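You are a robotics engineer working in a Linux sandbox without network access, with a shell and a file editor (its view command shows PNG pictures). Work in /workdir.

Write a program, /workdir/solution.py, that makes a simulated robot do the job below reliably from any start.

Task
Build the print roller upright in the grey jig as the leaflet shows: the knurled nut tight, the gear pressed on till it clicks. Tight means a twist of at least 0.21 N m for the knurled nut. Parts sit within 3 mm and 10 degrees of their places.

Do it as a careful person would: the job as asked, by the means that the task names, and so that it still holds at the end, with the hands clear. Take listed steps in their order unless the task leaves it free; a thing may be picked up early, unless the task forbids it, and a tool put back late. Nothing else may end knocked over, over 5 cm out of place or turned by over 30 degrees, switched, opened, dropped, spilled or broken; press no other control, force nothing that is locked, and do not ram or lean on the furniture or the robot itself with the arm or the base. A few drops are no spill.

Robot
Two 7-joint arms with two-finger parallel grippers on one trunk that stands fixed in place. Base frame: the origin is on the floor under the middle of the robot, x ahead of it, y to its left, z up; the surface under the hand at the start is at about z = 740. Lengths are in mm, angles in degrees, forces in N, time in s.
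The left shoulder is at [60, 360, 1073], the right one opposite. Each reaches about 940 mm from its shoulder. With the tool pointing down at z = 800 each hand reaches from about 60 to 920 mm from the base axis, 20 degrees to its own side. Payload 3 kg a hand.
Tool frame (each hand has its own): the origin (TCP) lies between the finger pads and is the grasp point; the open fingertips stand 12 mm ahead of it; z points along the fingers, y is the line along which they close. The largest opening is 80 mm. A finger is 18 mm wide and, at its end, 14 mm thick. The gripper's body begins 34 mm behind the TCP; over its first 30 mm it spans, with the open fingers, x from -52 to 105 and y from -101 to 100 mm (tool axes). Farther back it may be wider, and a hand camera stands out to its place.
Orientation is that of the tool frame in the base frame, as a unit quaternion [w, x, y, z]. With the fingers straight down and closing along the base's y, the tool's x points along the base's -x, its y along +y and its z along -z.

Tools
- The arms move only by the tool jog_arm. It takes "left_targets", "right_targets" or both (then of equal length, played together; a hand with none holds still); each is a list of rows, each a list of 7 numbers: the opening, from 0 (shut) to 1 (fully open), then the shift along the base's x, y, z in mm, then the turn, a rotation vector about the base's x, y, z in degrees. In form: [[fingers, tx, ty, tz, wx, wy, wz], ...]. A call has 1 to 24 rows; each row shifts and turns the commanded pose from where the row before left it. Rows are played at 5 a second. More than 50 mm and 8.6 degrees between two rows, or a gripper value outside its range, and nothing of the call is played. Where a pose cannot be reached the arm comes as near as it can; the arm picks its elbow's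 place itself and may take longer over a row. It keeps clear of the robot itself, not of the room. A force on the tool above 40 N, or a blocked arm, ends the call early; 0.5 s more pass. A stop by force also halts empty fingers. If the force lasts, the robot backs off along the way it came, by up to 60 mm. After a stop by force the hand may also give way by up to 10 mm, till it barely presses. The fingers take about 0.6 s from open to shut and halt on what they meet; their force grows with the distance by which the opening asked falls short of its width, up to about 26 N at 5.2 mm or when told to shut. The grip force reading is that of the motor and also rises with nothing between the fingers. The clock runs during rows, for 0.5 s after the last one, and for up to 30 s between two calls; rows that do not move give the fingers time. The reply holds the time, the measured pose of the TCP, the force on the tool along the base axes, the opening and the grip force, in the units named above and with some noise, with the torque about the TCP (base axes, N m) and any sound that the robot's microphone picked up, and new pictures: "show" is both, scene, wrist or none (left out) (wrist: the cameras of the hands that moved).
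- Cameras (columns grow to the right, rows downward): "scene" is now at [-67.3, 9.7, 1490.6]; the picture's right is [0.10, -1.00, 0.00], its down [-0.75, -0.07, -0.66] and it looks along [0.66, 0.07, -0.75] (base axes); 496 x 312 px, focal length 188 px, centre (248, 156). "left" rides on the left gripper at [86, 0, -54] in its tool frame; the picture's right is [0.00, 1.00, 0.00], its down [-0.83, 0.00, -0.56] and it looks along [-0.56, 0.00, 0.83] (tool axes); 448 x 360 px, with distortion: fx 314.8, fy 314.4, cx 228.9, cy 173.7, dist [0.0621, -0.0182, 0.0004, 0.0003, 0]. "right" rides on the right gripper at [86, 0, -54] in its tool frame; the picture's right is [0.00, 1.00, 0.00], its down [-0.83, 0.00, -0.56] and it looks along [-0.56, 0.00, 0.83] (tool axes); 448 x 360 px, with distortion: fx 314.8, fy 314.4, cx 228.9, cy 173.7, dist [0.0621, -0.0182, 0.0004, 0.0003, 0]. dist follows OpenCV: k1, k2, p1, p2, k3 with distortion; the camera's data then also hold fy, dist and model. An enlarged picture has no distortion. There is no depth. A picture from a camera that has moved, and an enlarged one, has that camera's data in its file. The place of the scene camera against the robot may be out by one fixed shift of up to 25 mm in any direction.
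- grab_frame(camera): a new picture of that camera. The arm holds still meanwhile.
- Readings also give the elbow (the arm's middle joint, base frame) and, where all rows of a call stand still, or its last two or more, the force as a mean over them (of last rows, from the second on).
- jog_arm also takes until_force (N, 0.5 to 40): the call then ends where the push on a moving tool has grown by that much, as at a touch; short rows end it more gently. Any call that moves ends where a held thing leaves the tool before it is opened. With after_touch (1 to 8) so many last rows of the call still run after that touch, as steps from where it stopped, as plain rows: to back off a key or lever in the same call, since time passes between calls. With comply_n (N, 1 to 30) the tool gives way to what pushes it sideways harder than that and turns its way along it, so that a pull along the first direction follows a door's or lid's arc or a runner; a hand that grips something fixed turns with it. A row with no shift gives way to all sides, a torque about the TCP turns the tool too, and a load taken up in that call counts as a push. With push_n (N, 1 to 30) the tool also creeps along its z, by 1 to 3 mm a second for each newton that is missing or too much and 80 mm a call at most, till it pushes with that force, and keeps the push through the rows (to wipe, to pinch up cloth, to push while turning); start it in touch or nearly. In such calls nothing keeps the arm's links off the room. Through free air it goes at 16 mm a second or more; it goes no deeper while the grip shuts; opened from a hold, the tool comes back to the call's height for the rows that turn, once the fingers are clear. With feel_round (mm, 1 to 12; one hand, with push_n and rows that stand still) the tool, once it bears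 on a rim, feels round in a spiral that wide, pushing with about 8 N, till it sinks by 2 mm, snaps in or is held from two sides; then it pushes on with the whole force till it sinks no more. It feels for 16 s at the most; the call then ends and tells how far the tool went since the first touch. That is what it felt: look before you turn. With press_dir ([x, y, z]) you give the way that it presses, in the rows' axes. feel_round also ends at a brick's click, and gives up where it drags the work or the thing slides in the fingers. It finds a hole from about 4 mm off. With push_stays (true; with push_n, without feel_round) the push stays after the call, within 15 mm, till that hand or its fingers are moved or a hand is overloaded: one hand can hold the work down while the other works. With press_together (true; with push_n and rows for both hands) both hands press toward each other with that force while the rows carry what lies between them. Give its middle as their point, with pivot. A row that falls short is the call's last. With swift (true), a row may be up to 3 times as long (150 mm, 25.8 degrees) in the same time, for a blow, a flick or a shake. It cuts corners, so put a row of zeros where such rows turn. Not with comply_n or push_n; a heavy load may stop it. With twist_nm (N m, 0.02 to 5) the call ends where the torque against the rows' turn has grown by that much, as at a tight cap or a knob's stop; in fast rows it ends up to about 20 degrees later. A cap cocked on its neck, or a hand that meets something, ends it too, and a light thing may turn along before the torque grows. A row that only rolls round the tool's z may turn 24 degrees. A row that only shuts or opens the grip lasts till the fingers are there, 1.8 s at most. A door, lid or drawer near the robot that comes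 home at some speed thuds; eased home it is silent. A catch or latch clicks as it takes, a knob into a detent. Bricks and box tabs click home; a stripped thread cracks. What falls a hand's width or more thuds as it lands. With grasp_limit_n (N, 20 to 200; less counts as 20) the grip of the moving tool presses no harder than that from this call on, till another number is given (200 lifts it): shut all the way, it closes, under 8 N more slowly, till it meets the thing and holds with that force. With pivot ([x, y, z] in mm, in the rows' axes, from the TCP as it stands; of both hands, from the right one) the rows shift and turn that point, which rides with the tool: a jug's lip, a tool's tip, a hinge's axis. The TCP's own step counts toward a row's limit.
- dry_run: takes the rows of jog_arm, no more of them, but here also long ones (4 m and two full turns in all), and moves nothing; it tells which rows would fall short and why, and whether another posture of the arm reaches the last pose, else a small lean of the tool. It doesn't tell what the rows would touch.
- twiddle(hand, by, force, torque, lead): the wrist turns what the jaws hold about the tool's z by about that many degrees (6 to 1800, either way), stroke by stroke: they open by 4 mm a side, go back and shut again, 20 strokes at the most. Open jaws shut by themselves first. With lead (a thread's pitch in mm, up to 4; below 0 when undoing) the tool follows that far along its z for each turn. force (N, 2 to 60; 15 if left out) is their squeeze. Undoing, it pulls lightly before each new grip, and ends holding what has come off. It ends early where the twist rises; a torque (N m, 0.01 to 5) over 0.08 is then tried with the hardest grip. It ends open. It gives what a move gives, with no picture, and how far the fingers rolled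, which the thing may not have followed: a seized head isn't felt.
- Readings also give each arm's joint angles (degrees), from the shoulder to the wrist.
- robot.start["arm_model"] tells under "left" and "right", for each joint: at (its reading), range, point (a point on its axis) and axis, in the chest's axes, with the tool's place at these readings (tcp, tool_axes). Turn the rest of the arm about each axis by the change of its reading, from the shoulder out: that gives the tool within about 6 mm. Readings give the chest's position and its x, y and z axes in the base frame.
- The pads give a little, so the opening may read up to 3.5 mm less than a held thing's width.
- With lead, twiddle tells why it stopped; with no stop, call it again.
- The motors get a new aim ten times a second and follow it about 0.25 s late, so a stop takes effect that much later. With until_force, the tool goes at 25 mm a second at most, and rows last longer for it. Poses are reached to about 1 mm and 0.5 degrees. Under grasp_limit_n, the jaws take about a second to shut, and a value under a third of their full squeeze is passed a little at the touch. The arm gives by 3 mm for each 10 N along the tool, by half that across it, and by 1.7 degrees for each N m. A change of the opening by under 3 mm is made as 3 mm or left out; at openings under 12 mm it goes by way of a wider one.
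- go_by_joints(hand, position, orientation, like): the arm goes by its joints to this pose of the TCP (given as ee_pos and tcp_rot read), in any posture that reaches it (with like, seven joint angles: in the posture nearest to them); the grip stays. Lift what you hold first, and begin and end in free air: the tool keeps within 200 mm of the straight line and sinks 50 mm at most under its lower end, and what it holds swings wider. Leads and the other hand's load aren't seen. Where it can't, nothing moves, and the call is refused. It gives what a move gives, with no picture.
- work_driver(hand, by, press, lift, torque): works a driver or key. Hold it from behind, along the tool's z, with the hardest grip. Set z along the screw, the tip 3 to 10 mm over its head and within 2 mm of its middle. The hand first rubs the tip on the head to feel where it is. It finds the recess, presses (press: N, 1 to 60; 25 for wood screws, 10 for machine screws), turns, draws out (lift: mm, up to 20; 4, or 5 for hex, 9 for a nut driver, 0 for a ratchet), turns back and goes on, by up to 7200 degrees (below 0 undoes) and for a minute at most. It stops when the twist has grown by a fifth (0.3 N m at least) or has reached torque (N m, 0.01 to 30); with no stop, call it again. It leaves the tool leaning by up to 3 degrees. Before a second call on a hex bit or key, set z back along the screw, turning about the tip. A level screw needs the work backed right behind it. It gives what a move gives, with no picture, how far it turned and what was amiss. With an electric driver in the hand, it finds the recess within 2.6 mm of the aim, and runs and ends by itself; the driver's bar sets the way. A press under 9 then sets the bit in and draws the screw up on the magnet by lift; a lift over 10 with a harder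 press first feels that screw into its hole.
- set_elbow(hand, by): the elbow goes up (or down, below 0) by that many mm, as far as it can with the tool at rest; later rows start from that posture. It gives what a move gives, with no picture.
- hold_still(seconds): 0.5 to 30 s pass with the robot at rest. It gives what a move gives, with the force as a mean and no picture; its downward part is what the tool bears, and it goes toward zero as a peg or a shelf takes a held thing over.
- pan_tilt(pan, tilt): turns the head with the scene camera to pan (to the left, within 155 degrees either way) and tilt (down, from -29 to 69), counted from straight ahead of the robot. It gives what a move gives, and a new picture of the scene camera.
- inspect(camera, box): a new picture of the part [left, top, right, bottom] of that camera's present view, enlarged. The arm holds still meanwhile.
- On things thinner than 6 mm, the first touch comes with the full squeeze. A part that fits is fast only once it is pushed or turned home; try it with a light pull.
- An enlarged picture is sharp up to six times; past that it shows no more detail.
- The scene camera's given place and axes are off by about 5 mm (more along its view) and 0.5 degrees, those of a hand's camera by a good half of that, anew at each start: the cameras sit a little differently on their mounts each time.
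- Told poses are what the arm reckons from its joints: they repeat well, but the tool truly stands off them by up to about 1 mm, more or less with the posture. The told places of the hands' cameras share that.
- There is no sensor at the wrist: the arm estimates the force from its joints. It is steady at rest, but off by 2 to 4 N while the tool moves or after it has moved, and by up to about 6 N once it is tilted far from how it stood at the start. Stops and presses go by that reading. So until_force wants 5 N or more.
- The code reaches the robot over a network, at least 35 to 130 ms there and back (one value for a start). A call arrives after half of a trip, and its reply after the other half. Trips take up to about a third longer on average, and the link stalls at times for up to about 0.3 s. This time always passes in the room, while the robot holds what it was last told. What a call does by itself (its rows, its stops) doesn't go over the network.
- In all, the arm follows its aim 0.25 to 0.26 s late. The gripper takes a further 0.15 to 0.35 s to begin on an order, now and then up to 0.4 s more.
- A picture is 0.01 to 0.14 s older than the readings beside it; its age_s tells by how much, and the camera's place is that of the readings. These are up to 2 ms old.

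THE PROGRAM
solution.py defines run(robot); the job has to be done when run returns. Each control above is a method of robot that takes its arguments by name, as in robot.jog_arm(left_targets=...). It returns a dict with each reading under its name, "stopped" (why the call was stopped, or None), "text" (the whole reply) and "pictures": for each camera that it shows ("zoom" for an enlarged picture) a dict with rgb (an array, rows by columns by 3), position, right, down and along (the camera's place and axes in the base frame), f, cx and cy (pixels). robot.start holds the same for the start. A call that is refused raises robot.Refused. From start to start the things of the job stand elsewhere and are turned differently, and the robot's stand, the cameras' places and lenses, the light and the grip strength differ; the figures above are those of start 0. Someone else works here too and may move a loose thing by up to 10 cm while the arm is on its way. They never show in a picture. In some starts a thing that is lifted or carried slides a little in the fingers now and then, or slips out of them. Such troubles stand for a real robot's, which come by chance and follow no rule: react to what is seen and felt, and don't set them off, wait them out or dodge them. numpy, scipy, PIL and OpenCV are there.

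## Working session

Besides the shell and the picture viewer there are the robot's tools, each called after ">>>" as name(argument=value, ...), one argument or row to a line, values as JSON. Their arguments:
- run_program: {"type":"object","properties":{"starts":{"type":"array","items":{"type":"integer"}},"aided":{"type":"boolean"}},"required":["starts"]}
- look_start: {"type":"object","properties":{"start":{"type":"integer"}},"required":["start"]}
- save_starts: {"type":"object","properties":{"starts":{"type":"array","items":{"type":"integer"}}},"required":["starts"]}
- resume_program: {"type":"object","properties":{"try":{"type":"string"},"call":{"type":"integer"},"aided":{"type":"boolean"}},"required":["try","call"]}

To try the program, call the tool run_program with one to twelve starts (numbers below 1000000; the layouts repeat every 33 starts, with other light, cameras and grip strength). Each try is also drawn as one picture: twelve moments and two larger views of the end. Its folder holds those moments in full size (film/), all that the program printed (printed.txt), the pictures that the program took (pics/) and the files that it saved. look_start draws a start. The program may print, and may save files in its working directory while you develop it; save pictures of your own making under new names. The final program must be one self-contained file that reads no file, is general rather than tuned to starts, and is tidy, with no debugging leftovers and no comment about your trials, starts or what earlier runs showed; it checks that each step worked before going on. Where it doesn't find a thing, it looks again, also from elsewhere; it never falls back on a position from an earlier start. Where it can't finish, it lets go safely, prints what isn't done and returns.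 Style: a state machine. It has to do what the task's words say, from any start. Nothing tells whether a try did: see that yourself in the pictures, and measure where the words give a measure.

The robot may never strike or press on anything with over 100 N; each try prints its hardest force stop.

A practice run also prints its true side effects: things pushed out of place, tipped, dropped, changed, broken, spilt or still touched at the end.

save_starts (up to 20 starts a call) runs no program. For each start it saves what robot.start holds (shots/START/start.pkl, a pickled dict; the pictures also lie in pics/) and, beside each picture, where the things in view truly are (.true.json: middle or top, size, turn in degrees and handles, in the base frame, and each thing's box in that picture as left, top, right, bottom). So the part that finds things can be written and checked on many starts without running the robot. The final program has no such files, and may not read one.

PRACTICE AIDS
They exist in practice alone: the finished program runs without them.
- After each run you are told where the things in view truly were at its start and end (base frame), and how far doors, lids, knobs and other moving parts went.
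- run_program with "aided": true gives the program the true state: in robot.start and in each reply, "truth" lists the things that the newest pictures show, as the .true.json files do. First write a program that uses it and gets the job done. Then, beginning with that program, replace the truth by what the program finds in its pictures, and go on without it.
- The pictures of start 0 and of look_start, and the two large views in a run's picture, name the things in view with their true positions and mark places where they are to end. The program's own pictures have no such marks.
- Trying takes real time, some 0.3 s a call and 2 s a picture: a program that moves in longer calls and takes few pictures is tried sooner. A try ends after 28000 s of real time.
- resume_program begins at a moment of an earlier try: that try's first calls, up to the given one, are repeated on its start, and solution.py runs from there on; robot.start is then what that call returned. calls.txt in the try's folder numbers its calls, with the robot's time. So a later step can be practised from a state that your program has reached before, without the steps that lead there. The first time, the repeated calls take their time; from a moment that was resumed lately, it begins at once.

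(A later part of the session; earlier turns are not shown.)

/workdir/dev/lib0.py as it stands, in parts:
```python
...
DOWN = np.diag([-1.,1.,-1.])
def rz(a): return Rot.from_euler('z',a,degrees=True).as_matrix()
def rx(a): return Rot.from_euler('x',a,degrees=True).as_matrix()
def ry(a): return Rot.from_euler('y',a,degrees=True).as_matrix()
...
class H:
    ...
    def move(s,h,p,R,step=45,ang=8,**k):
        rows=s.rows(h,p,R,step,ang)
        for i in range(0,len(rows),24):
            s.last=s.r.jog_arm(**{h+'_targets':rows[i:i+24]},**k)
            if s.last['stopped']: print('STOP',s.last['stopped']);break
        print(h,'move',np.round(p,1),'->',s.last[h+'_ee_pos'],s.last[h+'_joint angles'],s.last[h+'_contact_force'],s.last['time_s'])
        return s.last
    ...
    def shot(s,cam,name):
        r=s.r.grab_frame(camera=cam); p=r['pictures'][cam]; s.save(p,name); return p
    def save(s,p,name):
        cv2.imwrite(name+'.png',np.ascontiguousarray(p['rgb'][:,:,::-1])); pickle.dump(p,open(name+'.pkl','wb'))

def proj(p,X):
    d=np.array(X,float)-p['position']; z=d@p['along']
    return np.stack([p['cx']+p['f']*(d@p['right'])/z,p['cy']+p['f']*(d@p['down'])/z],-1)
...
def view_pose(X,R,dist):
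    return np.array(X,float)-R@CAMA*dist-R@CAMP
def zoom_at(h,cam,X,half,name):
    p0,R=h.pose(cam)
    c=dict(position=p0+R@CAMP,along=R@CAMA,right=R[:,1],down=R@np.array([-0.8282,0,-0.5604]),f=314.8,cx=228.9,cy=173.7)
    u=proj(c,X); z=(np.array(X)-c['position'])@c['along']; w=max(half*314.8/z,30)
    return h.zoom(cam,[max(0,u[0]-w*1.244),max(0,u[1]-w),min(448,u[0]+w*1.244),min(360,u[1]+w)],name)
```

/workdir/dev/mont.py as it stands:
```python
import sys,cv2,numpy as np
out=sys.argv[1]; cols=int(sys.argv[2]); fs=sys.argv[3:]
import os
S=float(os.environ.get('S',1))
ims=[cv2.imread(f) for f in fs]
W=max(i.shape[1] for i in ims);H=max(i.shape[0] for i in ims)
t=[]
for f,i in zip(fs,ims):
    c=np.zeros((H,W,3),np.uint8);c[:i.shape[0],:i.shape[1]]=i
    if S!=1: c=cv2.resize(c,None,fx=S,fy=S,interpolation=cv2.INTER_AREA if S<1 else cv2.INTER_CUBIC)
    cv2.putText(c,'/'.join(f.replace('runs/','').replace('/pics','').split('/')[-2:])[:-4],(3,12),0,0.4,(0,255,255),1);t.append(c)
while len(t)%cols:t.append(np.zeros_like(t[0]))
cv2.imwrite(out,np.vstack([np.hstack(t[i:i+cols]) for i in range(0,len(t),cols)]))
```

View /workdir/dev/a.png

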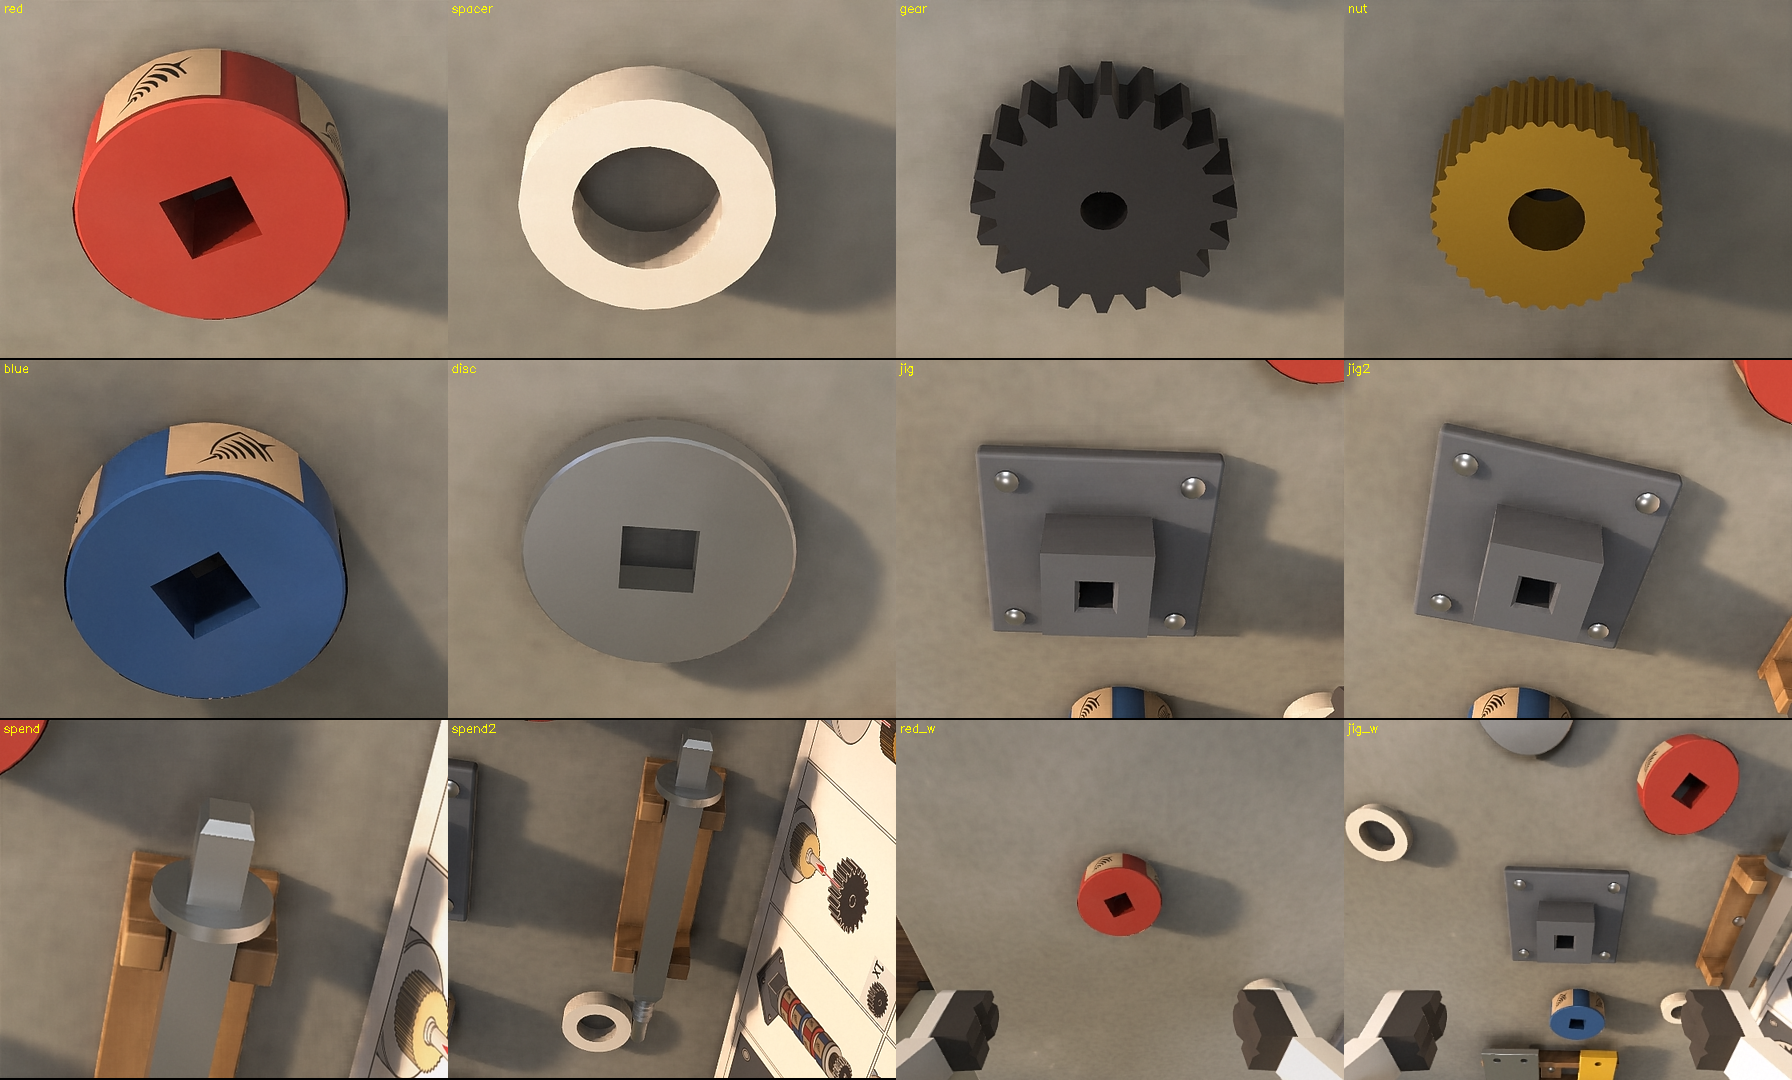

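```bash
cd /workdir; cat > dev/kin.py <<'E'
import numpy as np,pickle
from scipy.spatial.transform import Rotation as Rot
from scipy.optimize import least_squares
from lib0 import *
AM=pickle.load(open('/workdir/shots/0/start.pkl','rb'))['arm_model']
C=np.array([0,0,1073.])
def fk(h,q,full=False):
    m=AM[h]; R=np.eye(3); t=np.zeros(3); P=[];A=[]
    for i in range(7):
        a=np.array(m['axis'][i]);a/=np.linalg.norm(a);p=np.array(m['point'][i])
        P.append(R@p+t+C);A.append(R@a)
        Ri=Rot.from_rotvec(a*np.radians(q[i]-m['at'][i])).as_matrix()
        t=R@(p-Ri@p)+t; R=R@Ri
    tcp=R@np.array(m['tcp'])+t+C; T=R@np.array(m['tool_axes']).T
    return (tcp,T,np.array(P),np.array(A)) if full else (tcp,T)
def ik(h,p,R,q0):
    rg=np.array(AM[h]['range'])
    q=np.array(q0,float)
    for it in range(150):
        tcp,T,P,A=fk(h,q,True)
        e=np.r_[(p-tcp)/300,Rot.from_matrix(R@T.T).as_rotvec()]
        if np.linalg.norm(e)<1e-3: return q,0
        J=np.vstack([np.cross(A,tcp-P).T/300,A.T])
        free=np.ones(7,bool)
        for k in range(3):
            Jf=J*free
            dq=np.degrees(Jf.T@np.linalg.solve(Jf@Jf.T+0.003*np.eye(6),e))
            bad=((q<=rg[:,0])&(dq<0))|((q>=rg[:,1])&(dq>0))
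            if not bad.any():break
            free&=~bad
        dq*=min(1,15/np.abs(dq).max())
        q=np.clip(q+dq,rg[:,0],rg[:,1])
    return q,np.linalg.norm(e)
E
cat > dev/t1.py <<'E'
from kin import *
np.set_printoptions(precision=0,suppress=True,linewidth=200)
print(fk('right',[17.7, 41.6, 20.8, 71.1, 9.0, 55.8, -62.3]))
rng=np.random.default_rng(0); rg=np.array(AM['left']['range'])
for jig in [(750,140),(700,240),(800,290)]:
  for az in [-25,0,25]:
    R=rz(az)@ry(-90)@rz(180)@DOWN
    print(jig,az)
    S=[]
    for k in range(40):
        q0=rng.uniform(rg[:,0],rg[:,1]); q0[0]*=0.4;q0[1]=abs(q0[1])*.7;q0[2]*=0.5
        q,e=ik('left',np.array([*jig,860.]),R,q0)
        if e==0:
            _,_,P,A=fk('left',q,True); S.append((np.minimum(q-rg[:,0],rg[:,1]-q).min(),q,P[3],P[4]))
    for s in sorted(S,key=lambda s:-s[0])[:6]: print('   ',round(s[0]),*s[1:])
E
cd dev; python3 t1.py
```

```text
(array([ 700.,  100., 1031.]), array([[ 0., -1.,  0.],
       [-1.,  0.,  0.],
       [-0., -0., -1.]]))
(750, 140) -25
    10 [-32.  60.  49. 109. 154.  52. -27.] [ 348.  466. 1184.] [579. 264. 938.]
    7 [-24.  53.  40. 110. 157.  56. -20.] [ 348.  429. 1211.] [575. 254. 943.]
    7 [-23.  53.  40. 110. 157.  56. -19.] [ 348.  427. 1213.] [575. 254. 943.]
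    1 [  76.   77.  -61.  111. -163.   61.   54.] [ 204.   69. 1107.] [532. 163. 912.]
    1 [  76.   77.  -61.  111. -163.   61.   53.] [ 205.   69. 1108.] [532. 163. 913.]
    0 [ -5.  44.  21. 111. 164.  61.  -6.] [ 338.  354. 1244.] [567. 236. 948.]
(750, 140) 0
    27 [  72.   66.  -54.  105. -137.   42.   21.] [ 217.   87. 1160.] [543. 109. 942.]
    24 [  66.   58.  -46.  106. -140.   47.   14.] [ 236.  112. 1191.] [543. 118. 945.]
    23 [  62.   55.  -41.  107. -141.   50.   11.] [ 247.  127. 1205.] [543. 124. 947.]
    22 [  59.   53.  -39.  107. -142.   51.    9.] [ 253.  135. 1211.] [543. 126. 947.]
    20 [  54.   50.  -33.  108. -144.   54.    5.] [ 265.  155. 1224.] [543. 132. 948.]
    18 [  50.   48.  -28.  108. -146.   56.    3.] [ 273.  170. 1231.] [543. 136. 948.]
(750, 140) 25
    45 [  56.   54.  -31.  100. -106.   56.  -19.] [ 262.  139. 1204.] [550.  79. 943.]
    44 [  57.   55.  -33.  100. -105.   54.  -19.] [ 258.  134. 1200.] [550.  79. 943.]
    42 [  29.   47.    0.  102. -122.   73.  -26.] [ 312.  220. 1226.] [546.  88. 939.]
    42 [  62.   57.  -39.   99. -102.   51.  -18.] [ 248.  120. 1190.] [551.  78. 944.]
    42 [  62.   57.  -39.   99. -101.   50.  -18.] [ 247.  119. 1189.] [551.  77. 944.]
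    37 [  19.   48.   12.  102. -127.   78.  -29.] [ 328.  251. 1224.] [544.  91. 937.]
(700, 240) -25
    24 [-58.  69.  60. 120. 140.  45. -35.] [ 284.  585. 1150.] [534. 373. 932.]
    23 [-57.  67.  59. 121. 141.  46. -33.] [ 287.  579. 1158.] [533. 371. 934.]
    14 [-29.  42.  33. 124. 150.  64. -10.] [ 311.  450. 1262.] [519. 341. 947.]
    10 [-15.  37.  19. 125. 154.  68.  -2.] [ 312.  399. 1278.] [514. 331. 948.]
    7 [ -3.  35.   8. 126. 157.  71.   3.] [ 310.  362. 1283.] [510. 323. 948.]
    5 [  82.   88.  -65.  126. -159.   72.   68.] [ 177.   56. 1050.] [478. 254. 893.]
(700, 240) 0
    6 [-62.  86.  65. 126. 158.  68. -65.] [ 277.  604. 1060.] [493. 320. 897.]
    3 [  30.   36.  -15.  126. -161.   70.    2.] [ 286.  251. 1282.] [493. 237. 948.]
    1 [-57.  76.  62. 127. 163.  71. -57.] [ 294.  584. 1112.] [493. 314. 908.]
    1 [-57.  76.  62. 127. 163.  71. -57.] [ 294.  584. 1113.] [493. 314. 908.]
    1 [  20.   35.   -5.  127. -163.   71.   -2.] [ 295.  282. 1285.] [493. 244. 948.]
    0 [-56.  75.  61. 127. 164.  72. -56.] [ 296.  581. 1119.] [493. 313. 909.]
(700, 240) 25
    41 [  43.   41.  -21.  119. -123.   66.  -11.] [ 274.  201. 1262.] [506. 167. 947.]
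    37 [  31.   39.   -8.  120. -127.   72.  -14.] [ 290.  236. 1269.] [503. 172. 945.]
    33 [-102.  -66.  121.  116. -105.   37.    3.] [ 194.   76. 1163.] [514. 149. 948.]
    30 [  11.   39.   12.  121. -134.   80.  -20.] [ 313.  294. 1269.] [500. 180. 943.]
    25 [  -1.   41.   24.  122. -139.   85.  -24.] [ 325.  332. 1262.] [497. 186. 940.]
    19 [ -12.   45.   34.  122. -145.   90.  -29.] [ 335.  370. 1248.] [494. 192. 937.]
(800, 290) -25
    30 [-44.  64.  51. 100. 134.  41. -14.] [ 324.  529. 1165.] [622. 397. 945.]
    21 [-25.  50.  28. 103. 143.  54.   0.] [ 338.  449. 1220.] [612. 377. 948.]
    20 [-22.  49.  24. 104. 144.  56.   2.] [ 339.  436. 1225.] [611. 374. 948.]
    12 [ -0.  45.   0. 105. 152.  63.  13.] [ 342.  360. 1238.] [604. 359. 946.]
    10 [  5.  45.  -5. 106. 154.  65.  16.] [ 341.  342. 1238.] [602. 355. 945.]
    4 [ 22.  48. -23. 107. 160.  69.  25.] [ 337.  284. 1229.] [597. 344. 940.]
(800, 290) 0
    7 [-128.  -61.  133.  105. -157.   52.   28.] [ 295.  159. 1178.] [593. 249. 938.]
    5 [  48.   57.  -43.  105. -159.   53.   24.] [ 302.  177. 1193.] [593. 255. 941.]
    2 [  39.   52.  -34.  106. -162.   56.   16.] [ 314.  212. 1216.] [593. 265. 944.]
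    1 [  36.   50.  -31.  106. -163.   57.   14.] [ 317.  224. 1222.] [593. 268. 945.]
    1 [-50.  76.  60. 106. 163.  57. -51.] [ 317.  558. 1112.] [593. 358. 916.]
    1 [-50.  75.  60. 106. 163.  57. -50.] [ 318.  556. 1115.] [593. 357. 917.]
(800, 290) 25
    40 [  41.   54.  -32.  100. -124.   51.   -9.] [ 311.  197. 1205.] [607. 215. 947.]
    35 [  31.   49.  -20.  101. -129.   58.  -13.] [ 323.  233. 1220.] [604. 221. 946.]
    35 [  31.   49.  -20.  101. -129.   58.  -13.] [ 323.  234. 1220.] [604. 221. 946.]
    34 [  29.   49.  -18.  101. -130.   59.  -14.] [ 325.  240. 1222.] [603. 222. 945.]
    34 [  56.   65.  -51.   98. -114.   38.   -1.] [ 286.  140. 1158.] [612. 204. 948.]
    33 [  56.   66.  -52.   98. -114.   38.   -1.] [ 285.  138. 1156.] [612. 204. 948.]/workdir/dev/kin.py:31: RuntimeWarning: divide by zero encountered in scalar divide
  dq*=min(1,15/np.abs(dq).max())
```

```bash
cd /workdir; cat dev/lib0.py > solution.py; cat >> solution.py <<'E'
def run(robot):
    h=H(robot)
    def look(X,R,d,name,half,hand='left'):
        h.move(hand,view_pose(X,R,d),R); h.last=robot.hold_still(seconds=0.7)
        h.shot(hand,name+'_w'); zoom_at(h,hand,X,half,name)
    h.move('right',[450,-250,1050],DOWN)
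    h.move('left',[470,200,1000],DOWN)
    look([470,200,1060],rx(50)@rz(90)@DOWN,450,'hand',130,'right')
    h.move('left',[470,200,1000],rz(90)@DOWN); h.last=robot.hold_still(seconds=0.7)
    zoom_at(h,'right',[470,200,1060],130,'hand2')
    h.move('left',[470,200,1000],rz(-90)@DOWN if 0 else DOWN)
    h.move('left',[470,200,1000],rz(-90)@DOWN); h.last=robot.hold_still(seconds=0.7)
    zoom_at(h,'right',[470,200,1060],130,'hand3')
    zoom_at(h,'right',[470,200,1010],55,'hand4')
    h.move('right',[400,-350,1100],DOWN)
    h.move('left',[550,150,1000],DOWN)
    look([750,140,760],DOWN,220,'jig0',65)
    look([750,140,760],rz(-90)@DOWN,220,'jig1',65)
    look([750,140,760],rz(-175)@DOWN,220,'jig2',65)
    look([750,140,760],rz(-45)@DOWN,220,'jig3',65)
    look([750,140,760],rz(90)@DOWN,220,'jig4',65)
    look([763,270,769],rx(10)@rz(90)@DOWN,250,'sp',85)
    for i,x in enumerate([700,763,826]): zoom_at(h,'left',[x,270,769],32,f'sp{i}')
    look([763,270,769],rx(35)@rz(90)@DOWN,300,'sq',85)
    for i,x in enumerate([700,763,826]): zoom_at(h,'left',[x,270,769],32,f'sq{i}')
    look([763,270,769],rx(-10)@rz(90)@DOWN,270,'sr',85)
    for i,x in enumerate([700,763,826]): zoom_at(h,'left',[x,270,769],32,f'sr{i}')
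E
```

```text
(no output)
```

>>> run_program(
  starts=[0],
  aided=true,
)

```text
start 0: the program ran to its end; ended at 57 s after 57 calls; force stops 0; side effects: none; picture: runs/008_start0/film.png
truly, at the start (base frame, mm): square spindle middle [763.0, 270.0, 769.0], turned 0.0 degrees; bearer disc middle [618.0, 109.0, 744.0], turned -75.0 degrees; red print ring middle [591.0, -108.0, 750.0], turned -66.0 degrees; white spacer middle [698.0, 13.0, 744.0], turned -93.0 degrees; blue print ring middle [400.0, 153.0, 750.0], turned 72.0 degrees; white spacer middle [443.0, 328.0, 744.0], turned -161.0 degrees; red print ring middle [658.0, 202.0, 750.0], turned 61.0 degrees; white spacer middle [871.0, 250.0, 744.0], turned -33.0 degrees; blue print ring middle [878.0, 150.0, 750.0], turned -6.0 degrees; bearer disc middle [558.0, 208.0, 744.0], turned 97.0 degrees; knurled nut middle [474.0, 44.0, 746.0], turned 86.0 degrees; black drive gear middle [532.0, 51.0, 745.0], turned -94.0 degrees; leaflet middle [727.0, 413.0, 873.0], turned 1.0 degrees
truly, at the end (base frame, mm): square spindle middle [763.0, 270.0, 769.0], turned 0.0 degrees; bearer disc middle [618.0, 109.0, 744.0], turned -75.0 degrees; red print ring middle [591.0, -108.0, 750.0], turned -66.0 degrees; white spacer middle [698.0, 13.0, 744.0], turned -93.0 degrees; blue print ring middle [400.0, 153.0, 750.0], turned 72.0 degrees; white spacer middle [443.0, 328.0, 744.0], turned -161.0 degrees; red print ring middle [658.0, 202.0, 750.0], turned 61.0 degrees; white spacer middle [871.0, 250.0, 744.0], turned -33.0 degrees; blue print ring middle [878.0, 150.0, 750.0], turned -6.0 degrees; bearer disc middle [558.0, 208.0, 744.0], turned 97.0 degrees; knurled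 nut middle [474.0, 44.0, 746.0], turned 86.0 degrees; black drive gear middle [532.0, 51.0, 745.0], turned -94.0 degrees; leaflet middle [727.0, 413.0, 873.0], turned 1.0 degrees; yellow delivery plate middle [987.0, 175.0, 758.0], turned 0.0 degrees; feed table middle [987.0, 83.0, 757.0], turned 0.0 degrees; tall white bearing middle [1087.0, 106.0, 759.0], turned -1.0 degrees
right move [ 450 -250 1050] -> [449.9, -249.6, 1049.7] [17.0, -23.6, -1.2, 146.5, -0.4, 56.9, 16.2] [-1.3, 0.6, 2.0] 1.4
left move [ 470  200 1000] -> [469.7, 199.6, 1000.2] [8.6, -13.2, 12.8, 144.2, 3.6, 48.8, 18.7] [-1.4, 1.3, -0.4] 2.5
right move [ 470.  -150.9 1137.5] -> [470.2, -150.2, 1136.6] [63.3, -34.0, -44.9, 143.5, 32.0, 47.4, -89.6] [0.4, -2.8, 1.3] 5.7
left move [ 470  200 1000] -> [469.8, 200.2, 1000.4] [-1.5, -14.0, 22.8, 144.2, 7.0, 49.2, 105.9] [-0.8, 0.0, -0.1] 10.0
left move [ 470  200 1000] -> [470.2, 200.0, 1000.3] [8.9, -13.3, 12.4, 144.3, 3.9, 48.6, 18.4] [0.1, -0.8, -0.5] 14.3
left move [ 470  200 1000] -> [470.1, 199.8, 1000.1] [18.6, -12.8, 2.8, 144.2, 0.9, 48.9, -69.1] [-1.9, 0.2, 0.0] 17.2
right move [ 400 -350 1100] -> [400.2, -350.6, 1100.9] [5.3, -39.0, -3.3, 150.2, -2.0, 69.1, 3.7] [1.1, -1.4, -0.1] 21.8
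left move [ 550  150 1000] -> [548.7, 149.6, 1000.4] [14.9, 2.3, 8.5, 126.8, -0.8, 51.3, 23.9] [-0.8, 0.1, -0.8] 24.8
left move [712.7 140.  888.2] -> [712.9, 140.4, 888.9] [13.7, 36.6, 5.7, 93.2, -4.3, 50.8, 21.0] [-1.1, 0.1, 0.8] 26.4
left move [750.  177.3 888.2] -> [750.2, 177.3, 888.1] [-1.4, 42.8, 20.6, 85.5, -16.8, 54.8, -66.0] [-1.4, 0.4, -0.4] 30.8
left move [787.1 143.2 888.2] -> [787.1, 142.4, 887.6] [-4.2, 55.5, 32.8, 67.9, -29.7, 64.6, -145.8] [-1.9, -0.3, -0.9] 35.0
left move [723.6 166.4 888.2] -> [722.7, 167.3, 888.4] [6.0, 37.2, 12.1, 93.0, -9.5, 50.8, -23.2] [-1.8, -0.4, -1.4] 40.3
left move [750.  102.7 888.2] -> [750.1, 101.9, 888.6] [29.0, 46.0, -11.6, 77.6, 9.7, 57.5, 105.8] [-2.0, 0.4, -1.1] 45.6
left move [763.  190.1 910.3] -> [763.4, 190.5, 910.1] [28.3, 44.0, -17.3, 78.9, 2.8, 61.3, 104.3] [-1.2, -0.8, -0.8] 48.2
left move [763.   91.2 881.2] -> [763.1, 90.6, 882.0] [36.9, 72.4, -23.2, 34.5, -8.9, 91.0, 117.3] [-1.3, 0.3, -0.2] 51.2
left move [763.  235.1 947.4] -> [762.7, 233.3, 947.7] [18.3, 36.3, -12.8, 85.6, 20.3, 59.0, 87.5] [-0.9, -0.1, -0.4] 55.4
```

```bash
cd /workdir/runs/008_start0; python3 ../../dev/mont.py ../../dev/a.png 4 hand.png hand2.png hand3.png hand4.png sp.png sp0.png sp1.png sp2.png sq.png sq0.png sq1.png sq2.png sr.png sr0.png jig2.png jig4.png
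```

```text
(no output)
```

View /workdir/dev/a.png

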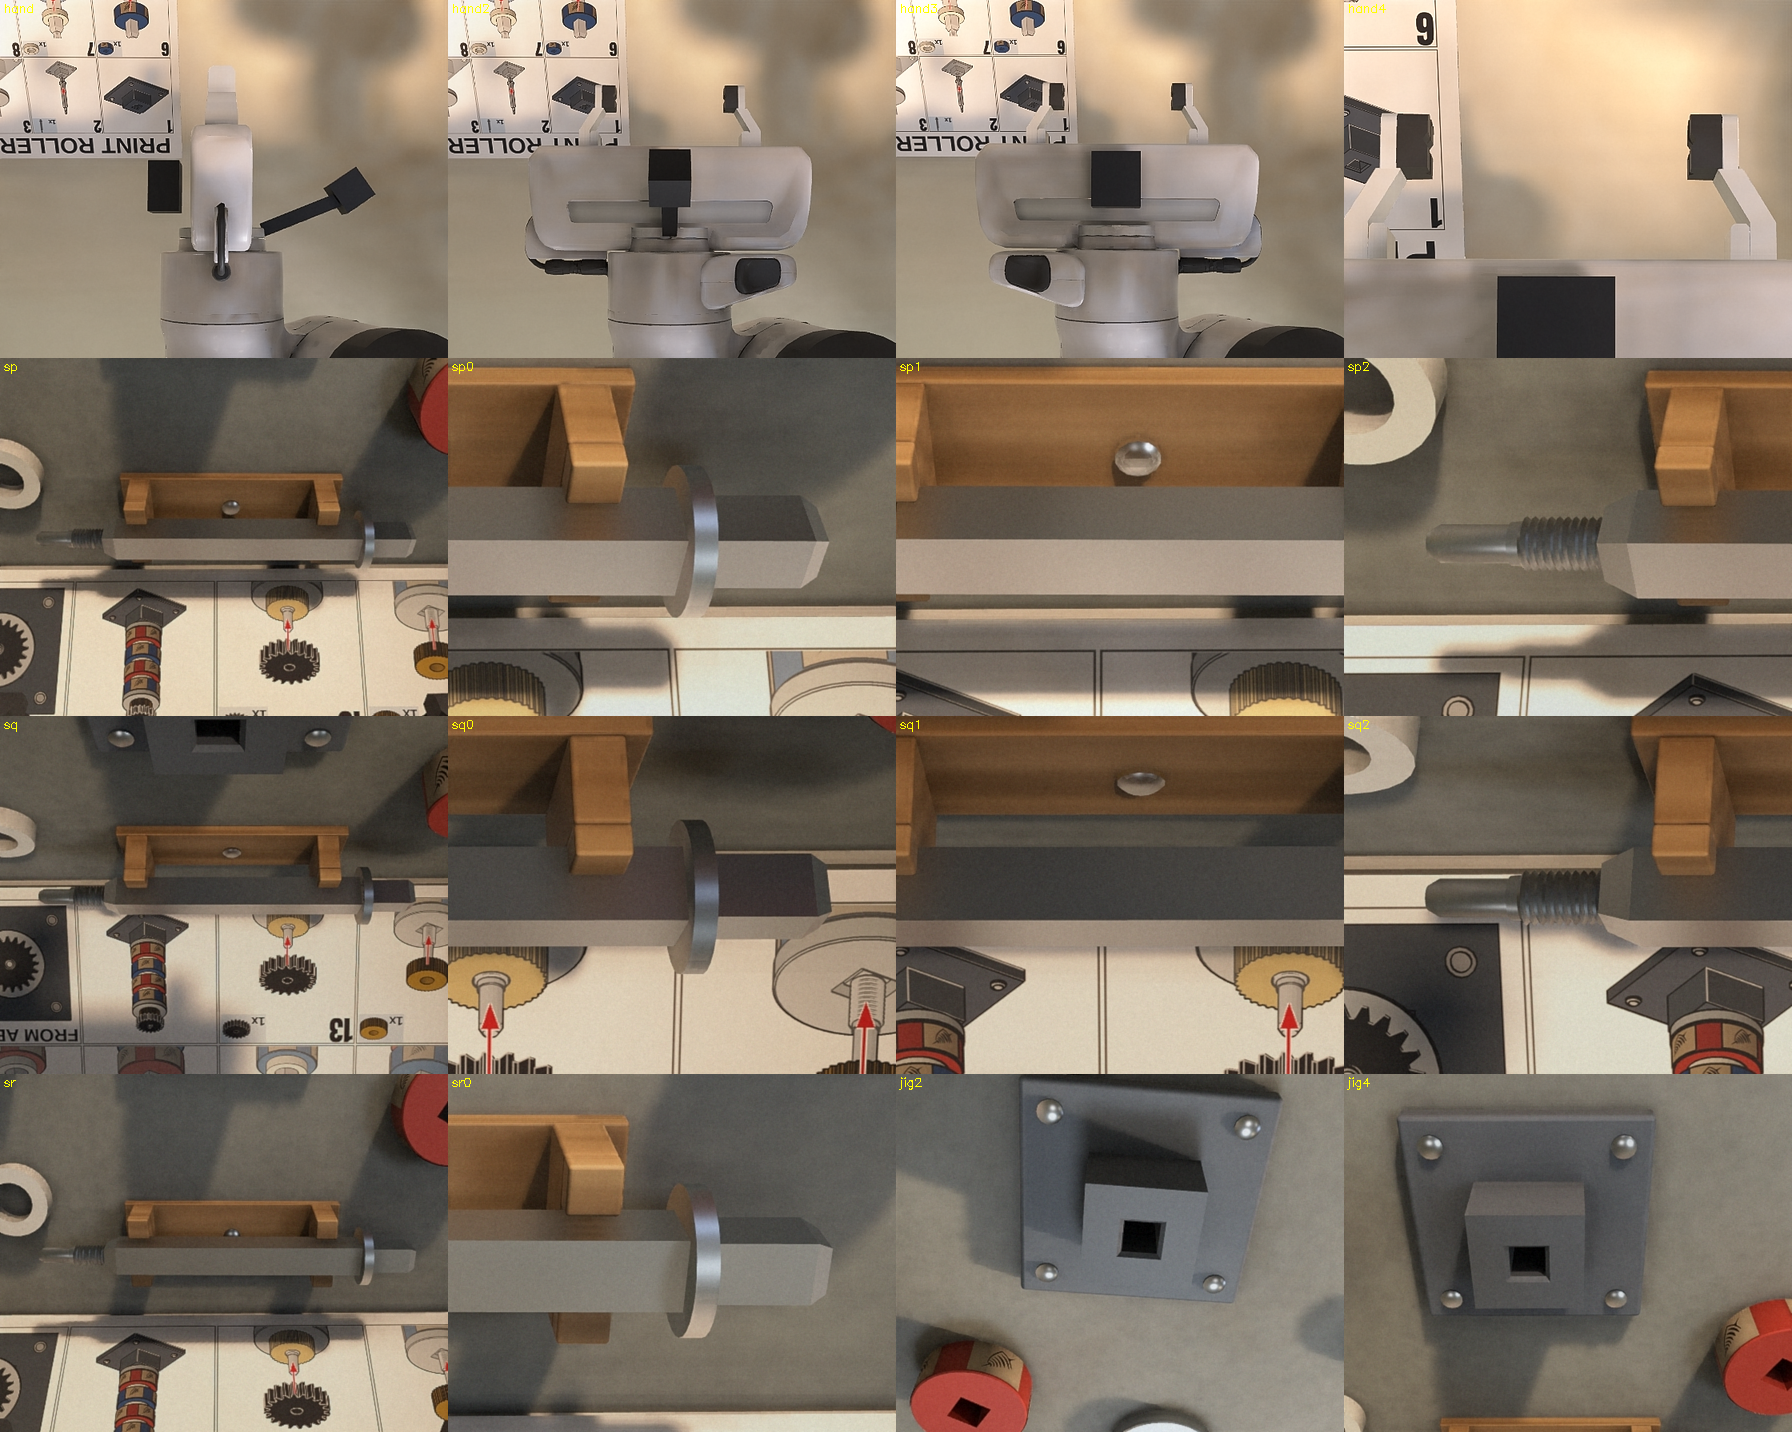

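```bash
cd /workdir; python3 - <<'E'
import pickle
for s in range(0,33,4):
    d=pickle.load(open(f'shots/{s}/start.pkl','rb'))
    for c in('left','right'):
        p=d['pictures'][c];print(s,c,p['f'],p['fy'],p['cx'],p['cy'],p['dist'],p['position']-d[c+'_ee_pos'],p['along'],p['right'],p['rgb'].shape)
E
cat > dev/fit0.py <<'E'
import numpy as np,cv2,pickle
from scipy.spatial.transform import Rotation as Rot
from scipy.optimize import least_squares
class View:
    def __init__(s,p):
        s.rgb=p['rgb']; s.pos=np.array(p['position'],float)
        A=np.array([p['right'],p['down'],p['along']]);u,_,v=np.linalg.svd(A); s.A=u@v
        s.f=np.array([p['f'],p.get('fy',p['f'])]); s.c=np.array([p['cx'],p['cy']])-0.5; s.dist=p.get('dist')
        s.img=cv2.GaussianBlur(np.log(s.rgb.astype(np.float32)+25),(0,0),0.8)
    def proj(s,X,m=np.zeros(6)):
        d=((X-s.pos)@s.A.T-m[:3])@Rot.from_rotvec(m[3:],degrees=True).as_matrix()
        n=d[...,:2]/d[...,2:]
        if s.dist is not None:
            k1,k2,p1,p2,_=s.dist; x,y=n[...,0],n[...,1]; r=x*x+y*y; g=1+k1*r+k2*r*r
            n=np.stack([x*g+2*p1*x*y+p2*(r+2*x*x),y*g+p1*(r+2*y*y)+2*p2*x*y],-1)
        return n*s.f+s.c
def seg(a,b,n=12):
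    a=np.array(a,float);b=np.array(b,float);t=np.linspace(.1,.9,n)[:,None]
    return np.stack([a+(b-a)*t,np.tile((b-a)/np.linalg.norm(b-a),(n,1))],1)
def square(w,z,n=12,sides=range(4)):
    c=[(w/2,-w/2,z),(w/2,w/2,z),(-w/2,w/2,z),(-w/2,-w/2,z)]
    return np.concatenate([seg(c[i],c[(i+1)%4],n) for i in sides])
def circle(d,z,n=48,a0=0,a1=360):
    a=np.radians(a0+(np.arange(n)+.5)*(a1-a0)/n)
    return np.stack([np.c_[d/2*np.cos(a),d/2*np.sin(a),0*a+z],np.c_[-np.sin(a),np.cos(a),0*a]],1)
def place(M,R,t):
    o=M@R.T; o[:,0]+=t; return o
def edges(v,M,m,reach):
    u=v.proj(M[:,0],m); t=v.proj(M[:,0]+0.1*M[:,1],m)-u; t/=np.linalg.norm(t,axis=1)[:,None]; n=np.c_[-t[:,1],t[:,0]]
    o=np.arange(-reach-1,reach+1.01,0.5)
    prof=0
    for k in(-2,0,2):
        g=(u[:,None]+n[:,None]*o[None,:,None]+t[:,None]*k).astype(np.float32)
        prof=prof+cv2.remap(v.img,g[...,0],g[...,1],cv2.INTER_CUBIC,borderMode=cv2.BORDER_REPLICATE)/3
    G=np.linalg.norm(prof[:,2:]-prof[:,:-2],axis=2);o=o[1:-1]
    pk=np.zeros_like(G);pk[:,1:-1]=(G[:,1:-1]>=G[:,2:])&(G[:,1:-1]>=G[:,:-2])
    i=np.argmax(pk*np.sqrt(G)*np.exp(-(o/reach)**2),1).clip(1,len(o)-2);r=np.arange(len(u))
    a,b,c=G[r,i-1],G[r,i],G[r,i+1]
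    off=o[i]+0.25*((a-c)/(a-2*b+c-1e-9)).clip(-1,1)
    H,W=v.img.shape[:2]
    w=(b/0.05).clip(0,1)*(u[:,0]>3)*(u[:,0]<W-4)*(u[:,1]>3)*(u[:,1]<H-4)
    return u+n*off[:,None],n,w
def fit(views,model,x0,sig,reaches=(16,10,6,4,3,2.5),mount=None):
    keys=list(x0); x=np.array([x0[k] for k in keys],float); s=np.array([sig.get(k,5) for k in keys]); 
    if mount is None: x=np.r_[x,np.zeros(6)]; s=np.r_[s,3,3,4,.4,.4,.4]
    xi=x.copy()
    un=lambda x:(dict(zip(keys,x)),x[-6:] if mount is None else mount)
    for re in reaches:
        d,m=un(x);E=[edges(v,model(d,v),m,re) for v in views]
        def res(x):
            d,m=un(x)
            return np.concatenate([((v.proj(model(d,v)[:,0],m)-e)*n).sum(1)*w for v,(e,n,w) in zip(views,E)]+[(x-xi)/s])
        r=least_squares(res,x,loss='cauchy',f_scale=re/6);x=r.x
    print('med res',np.median(np.abs(r.fun)).round(3),'inl',(np.abs(r.fun)<0.7).mean().round(2))
    return un(x)
def draw(v,M,m,k=2):
    im=cv2.resize(v.rgb[:,:,::-1],None,fx=k,fy=k,interpolation=cv2.INTER_CUBIC)
    for u in v.proj(M[:,0],m): cv2.circle(im,tuple(int(round(((a+.5)*k-.5)*16)) for a in u),16,(0,255,0),-1,cv2.LINE_AA,4)
    return im
def L(f): return View(pickle.load(open(f+'.pkl','rb')))
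def grid(ims,c):
    H=max(i.shape[0] for i in ims);W=max(i.shape[1] for i in ims)
    ims=[np.pad(i,((0,H-i.shape[0]),(0,W-i.shape[1]),(0,0))) for i in ims]
    while len(ims)%c: ims.append(ims[0]*0)
    return np.vstack([np.hstack(ims[i:i+c]) for i in range(0,len(ims),c)])
E
cat > dev/t2.py <<'E'
from fit0 import *
from lib0 import rz
V=[L(f'../runs/008_start0/jig{i}') for i in range(5)]
def jig(d,v):
    c=v.pos[:2]-[750,140]; sides=[i for i,n in enumerate([(1,0),(0,1),(-1,0),(0,-1)]) if c@n>-60]
    return place(np.concatenate([square(d['pw'],d['pz'],16,sides),square(d['bw'],d['bz']),square(d['sw'],d['bz'],8)]),rz(d['yaw']),[d['x'],d['y'],0])
x0=dict(x=750,y=130,yaw=0,pw=90,pz=746,bw=40,bz=770,sw=15)
d,m=fit(V,jig,x0,{})
print({k:round(float(v),2) for k,v in d.items()},m.round(2)); np.save('m0.npy',m)
cv2.imwrite('a.png',grid([draw(v,jig(d,v),m,1.4) for v in V],3))
E
cd dev; python3 t2.py
```

```text
0 left 314.8 314.4 228.9 173.7 [ 0.0621 -0.0182  0.0004  0.0003  0.    ] [-86.8   1.2  53.2] [ 5.604e-01 -5.000e-04 -8.282e-01] [1.e-03 1.e+00 1.e-04] (360, 448, 3)
0 right 314.8 314.4 228.9 173.7 [ 0.0621 -0.0182  0.0004  0.0003  0.    ] [-85.8  -0.1  54.2] [ 0.562  -0.0011 -0.8271] [ 1.2e-03  1.0e+00 -4.0e-04] (360, 448, 3)
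4 left 314.8 314.4 228.9 173.7 [ 0.0621 -0.0182  0.0004  0.0003  0.    ] [-85.8  -1.4  53.5] [ 0.561  -0.0013 -0.8278] [ 4.0e-04  1.0e+00 -1.3e-03] (360, 448, 3)
4 right 314.8 314.4 228.9 173.7 [ 0.0621 -0.0182  0.0004  0.0003  0.    ] [-86.3   0.6  54. ] [ 0.5613 -0.0013 -0.8277] [ 6.0e-04  1.0e+00 -1.1e-03] (360, 448, 3)
8 left 314.8 314.4 228.9 173.7 [ 0.0621 -0.0182  0.0004  0.0003  0.    ] [-87.2   1.7  52.8] [ 5.628e-01 -6.000e-04 -8.266e-01] [-0.0019  1.     -0.002 ] (360, 448, 3)
8 right 314.8 314.4 228.9 173.7 [ 0.0621 -0.0182  0.0004  0.0003  0.    ] [-86.   -0.6  54.1] [ 0.561   0.001  -0.8278] [0.001  1.     0.0019] (360, 448, 3)
12 left 314.8 314.4 228.9 173.7 [ 0.0621 -0.0182  0.0004  0.0003  0.    ] [-87.6  -0.8  53. ] [ 0.5631 -0.0009 -0.8265] [-4.0e-04  1.0e+00 -1.5e-03] (360, 448, 3)
12 right 314.8 314.4 228.9 173.7 [ 0.0621 -0.0182  0.0004  0.0003  0.    ] [-85.9   0.   54. ] [ 5.616e-01  4.000e-04 -8.274e-01] [-2.e-03  1.e+00 -9.e-04] (360, 448, 3)
16 left 314.8 314.4 228.9 173.7 [ 0.0621 -0.0182  0.0004  0.0003  0.    ] [-84.4  -0.2  53.1] [ 5.620e-01  3.000e-04 -8.272e-01] [-2.e-04  1.e+00  1.e-04] (360, 448, 3)
16 right 314.8 314.4 228.9 173.7 [ 0.0621 -0.0182  0.0004  0.0003  0.    ] [-86.9   0.1  54.2] [ 5.626e-01 -6.000e-04 -8.267e-01] [1.2e-03 1.0e+00 1.0e-04] (360, 448, 3)
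20 left 314.8 314.4 228.9 173.7 [ 0.0621 -0.0182  0.0004  0.0003  0.    ] [-84.6   1.1  52.4] [ 0.5625 -0.0014 -0.8268] [ 1.5e-03  1.0e+00 -5.0e-04] (360, 448, 3)
20 right 314.8 314.4 228.9 173.7 [ 0.0621 -0.0182  0.0004  0.0003  0.    ] [-86.6  -0.2  53.9] [ 0.5626 -0.0013 -0.8267] [-2.0e-04  1.0e+00 -1.7e-03] (360, 448, 3)
24 left 314.8 314.4 228.9 173.7 [ 0.0621 -0.0182  0.0004  0.0003  0.    ] [-84.6   0.7  52.9] [ 5.615e-01  3.000e-04 -8.275e-01] [2.e-04 1.e+00 6.e-04] (360, 448, 3)
24 right 314.8 314.4 228.9 173.7 [ 0.0621 -0.0182  0.0004  0.0003  0.    ] [-86.9  -0.4  53.9] [ 5.625e-01 -4.000e-04 -8.269e-01] [-3.e-04  1.e+00 -7.e-04] (360, 448, 3)
28 left 314.8 314.4 228.9 173.7 [ 0.0621 -0.0182  0.0004  0.0003  0.    ] [-84.5  -0.2  52.8] [ 0.562   0.0016 -0.8271] [-2.8e-03  1.0e+00  1.0e-04] (360, 448, 3)
28 right 314.8 314.4 228.9 173.7 [ 0.0621 -0.0182  0.0004  0.0003  0.    ] [-86.9   0.2  53.9] [ 5.614e-01 -4.000e-04 -8.275e-01] [ 5.e-04  1.e+00 -1.e-04] (360, 448, 3)
32 left 314.8 314.4 228.9 173.7 [ 0.0621 -0.0182  0.0004  0.0003  0.    ] [-86.5   1.9  52.9] [ 5.618e-01 -1.000e-04 -8.273e-01] [4.e-04 1.e+00 3.e-04] (360, 448, 3)
32 right 314.8 314.4 228.9 173.7 [ 0.0621 -0.0182  0.0004  0.0003  0.    ] [-86.4  -0.5  53.9] [ 0.5624 -0.     -0.8268] [1.1e-03 1.0e+00 7.0e-04] (360, 448, 3)
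med res 0.172 inl 0.9
{'x': 750.86, 'y': 131.86, 'yaw': 0.79, 'pw': 101.56, 'pz': 745.45, 'bw': 41.43, 'bz': 772.65, 'sw': 14.64} [ -0.04  -3.14 -21.64  -0.9   -0.07  -0.94]
```

View /workdir/dev/a.png

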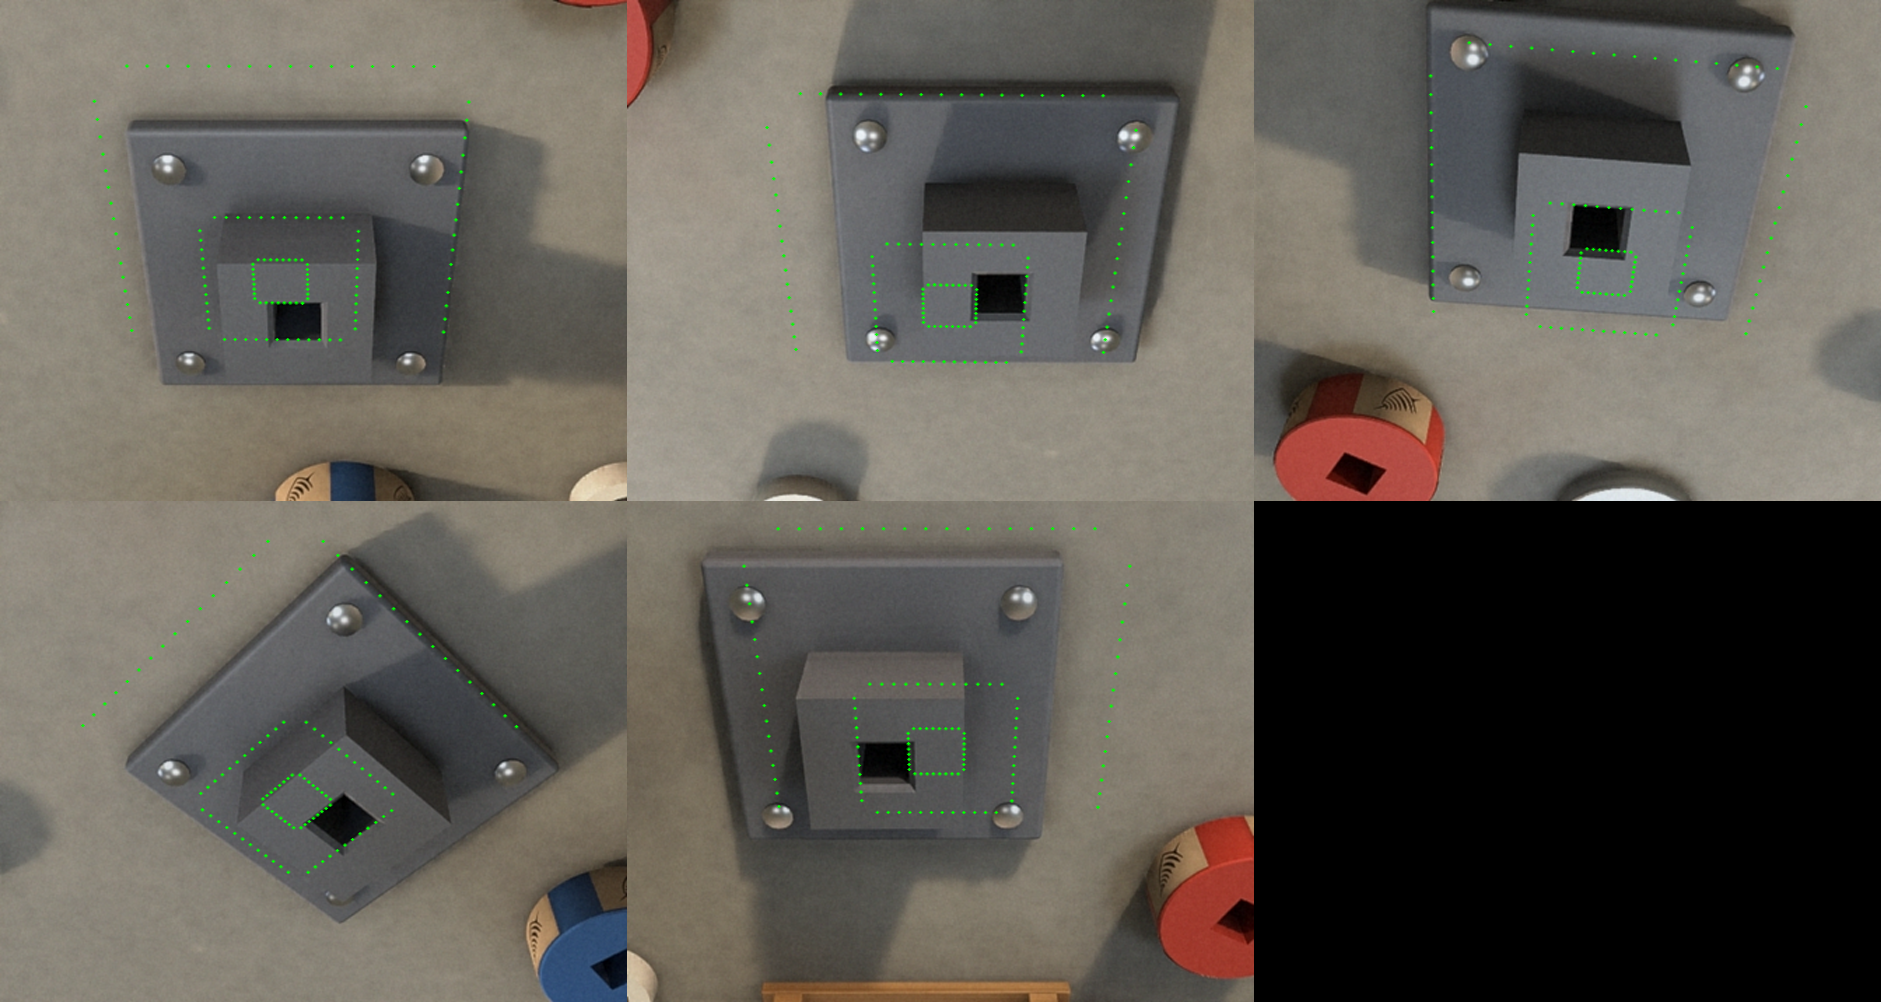

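```bash
cd /workdir/dev; sed -i 's/x=750,y=130/x=763,y=135/' t2.py; python3 t2.py
```

```text
med res 0.458 inl 0.64
{'x': 763.99, 'y': 136.15, 'yaw': -0.55, 'pw': 90.36, 'pz': 744.22, 'bw': 40.7, 'bz': 769.86, 'sw': 12.38} [-0.01 -2.21 -8.46 -0.19 -0.07  0.6 ]
```

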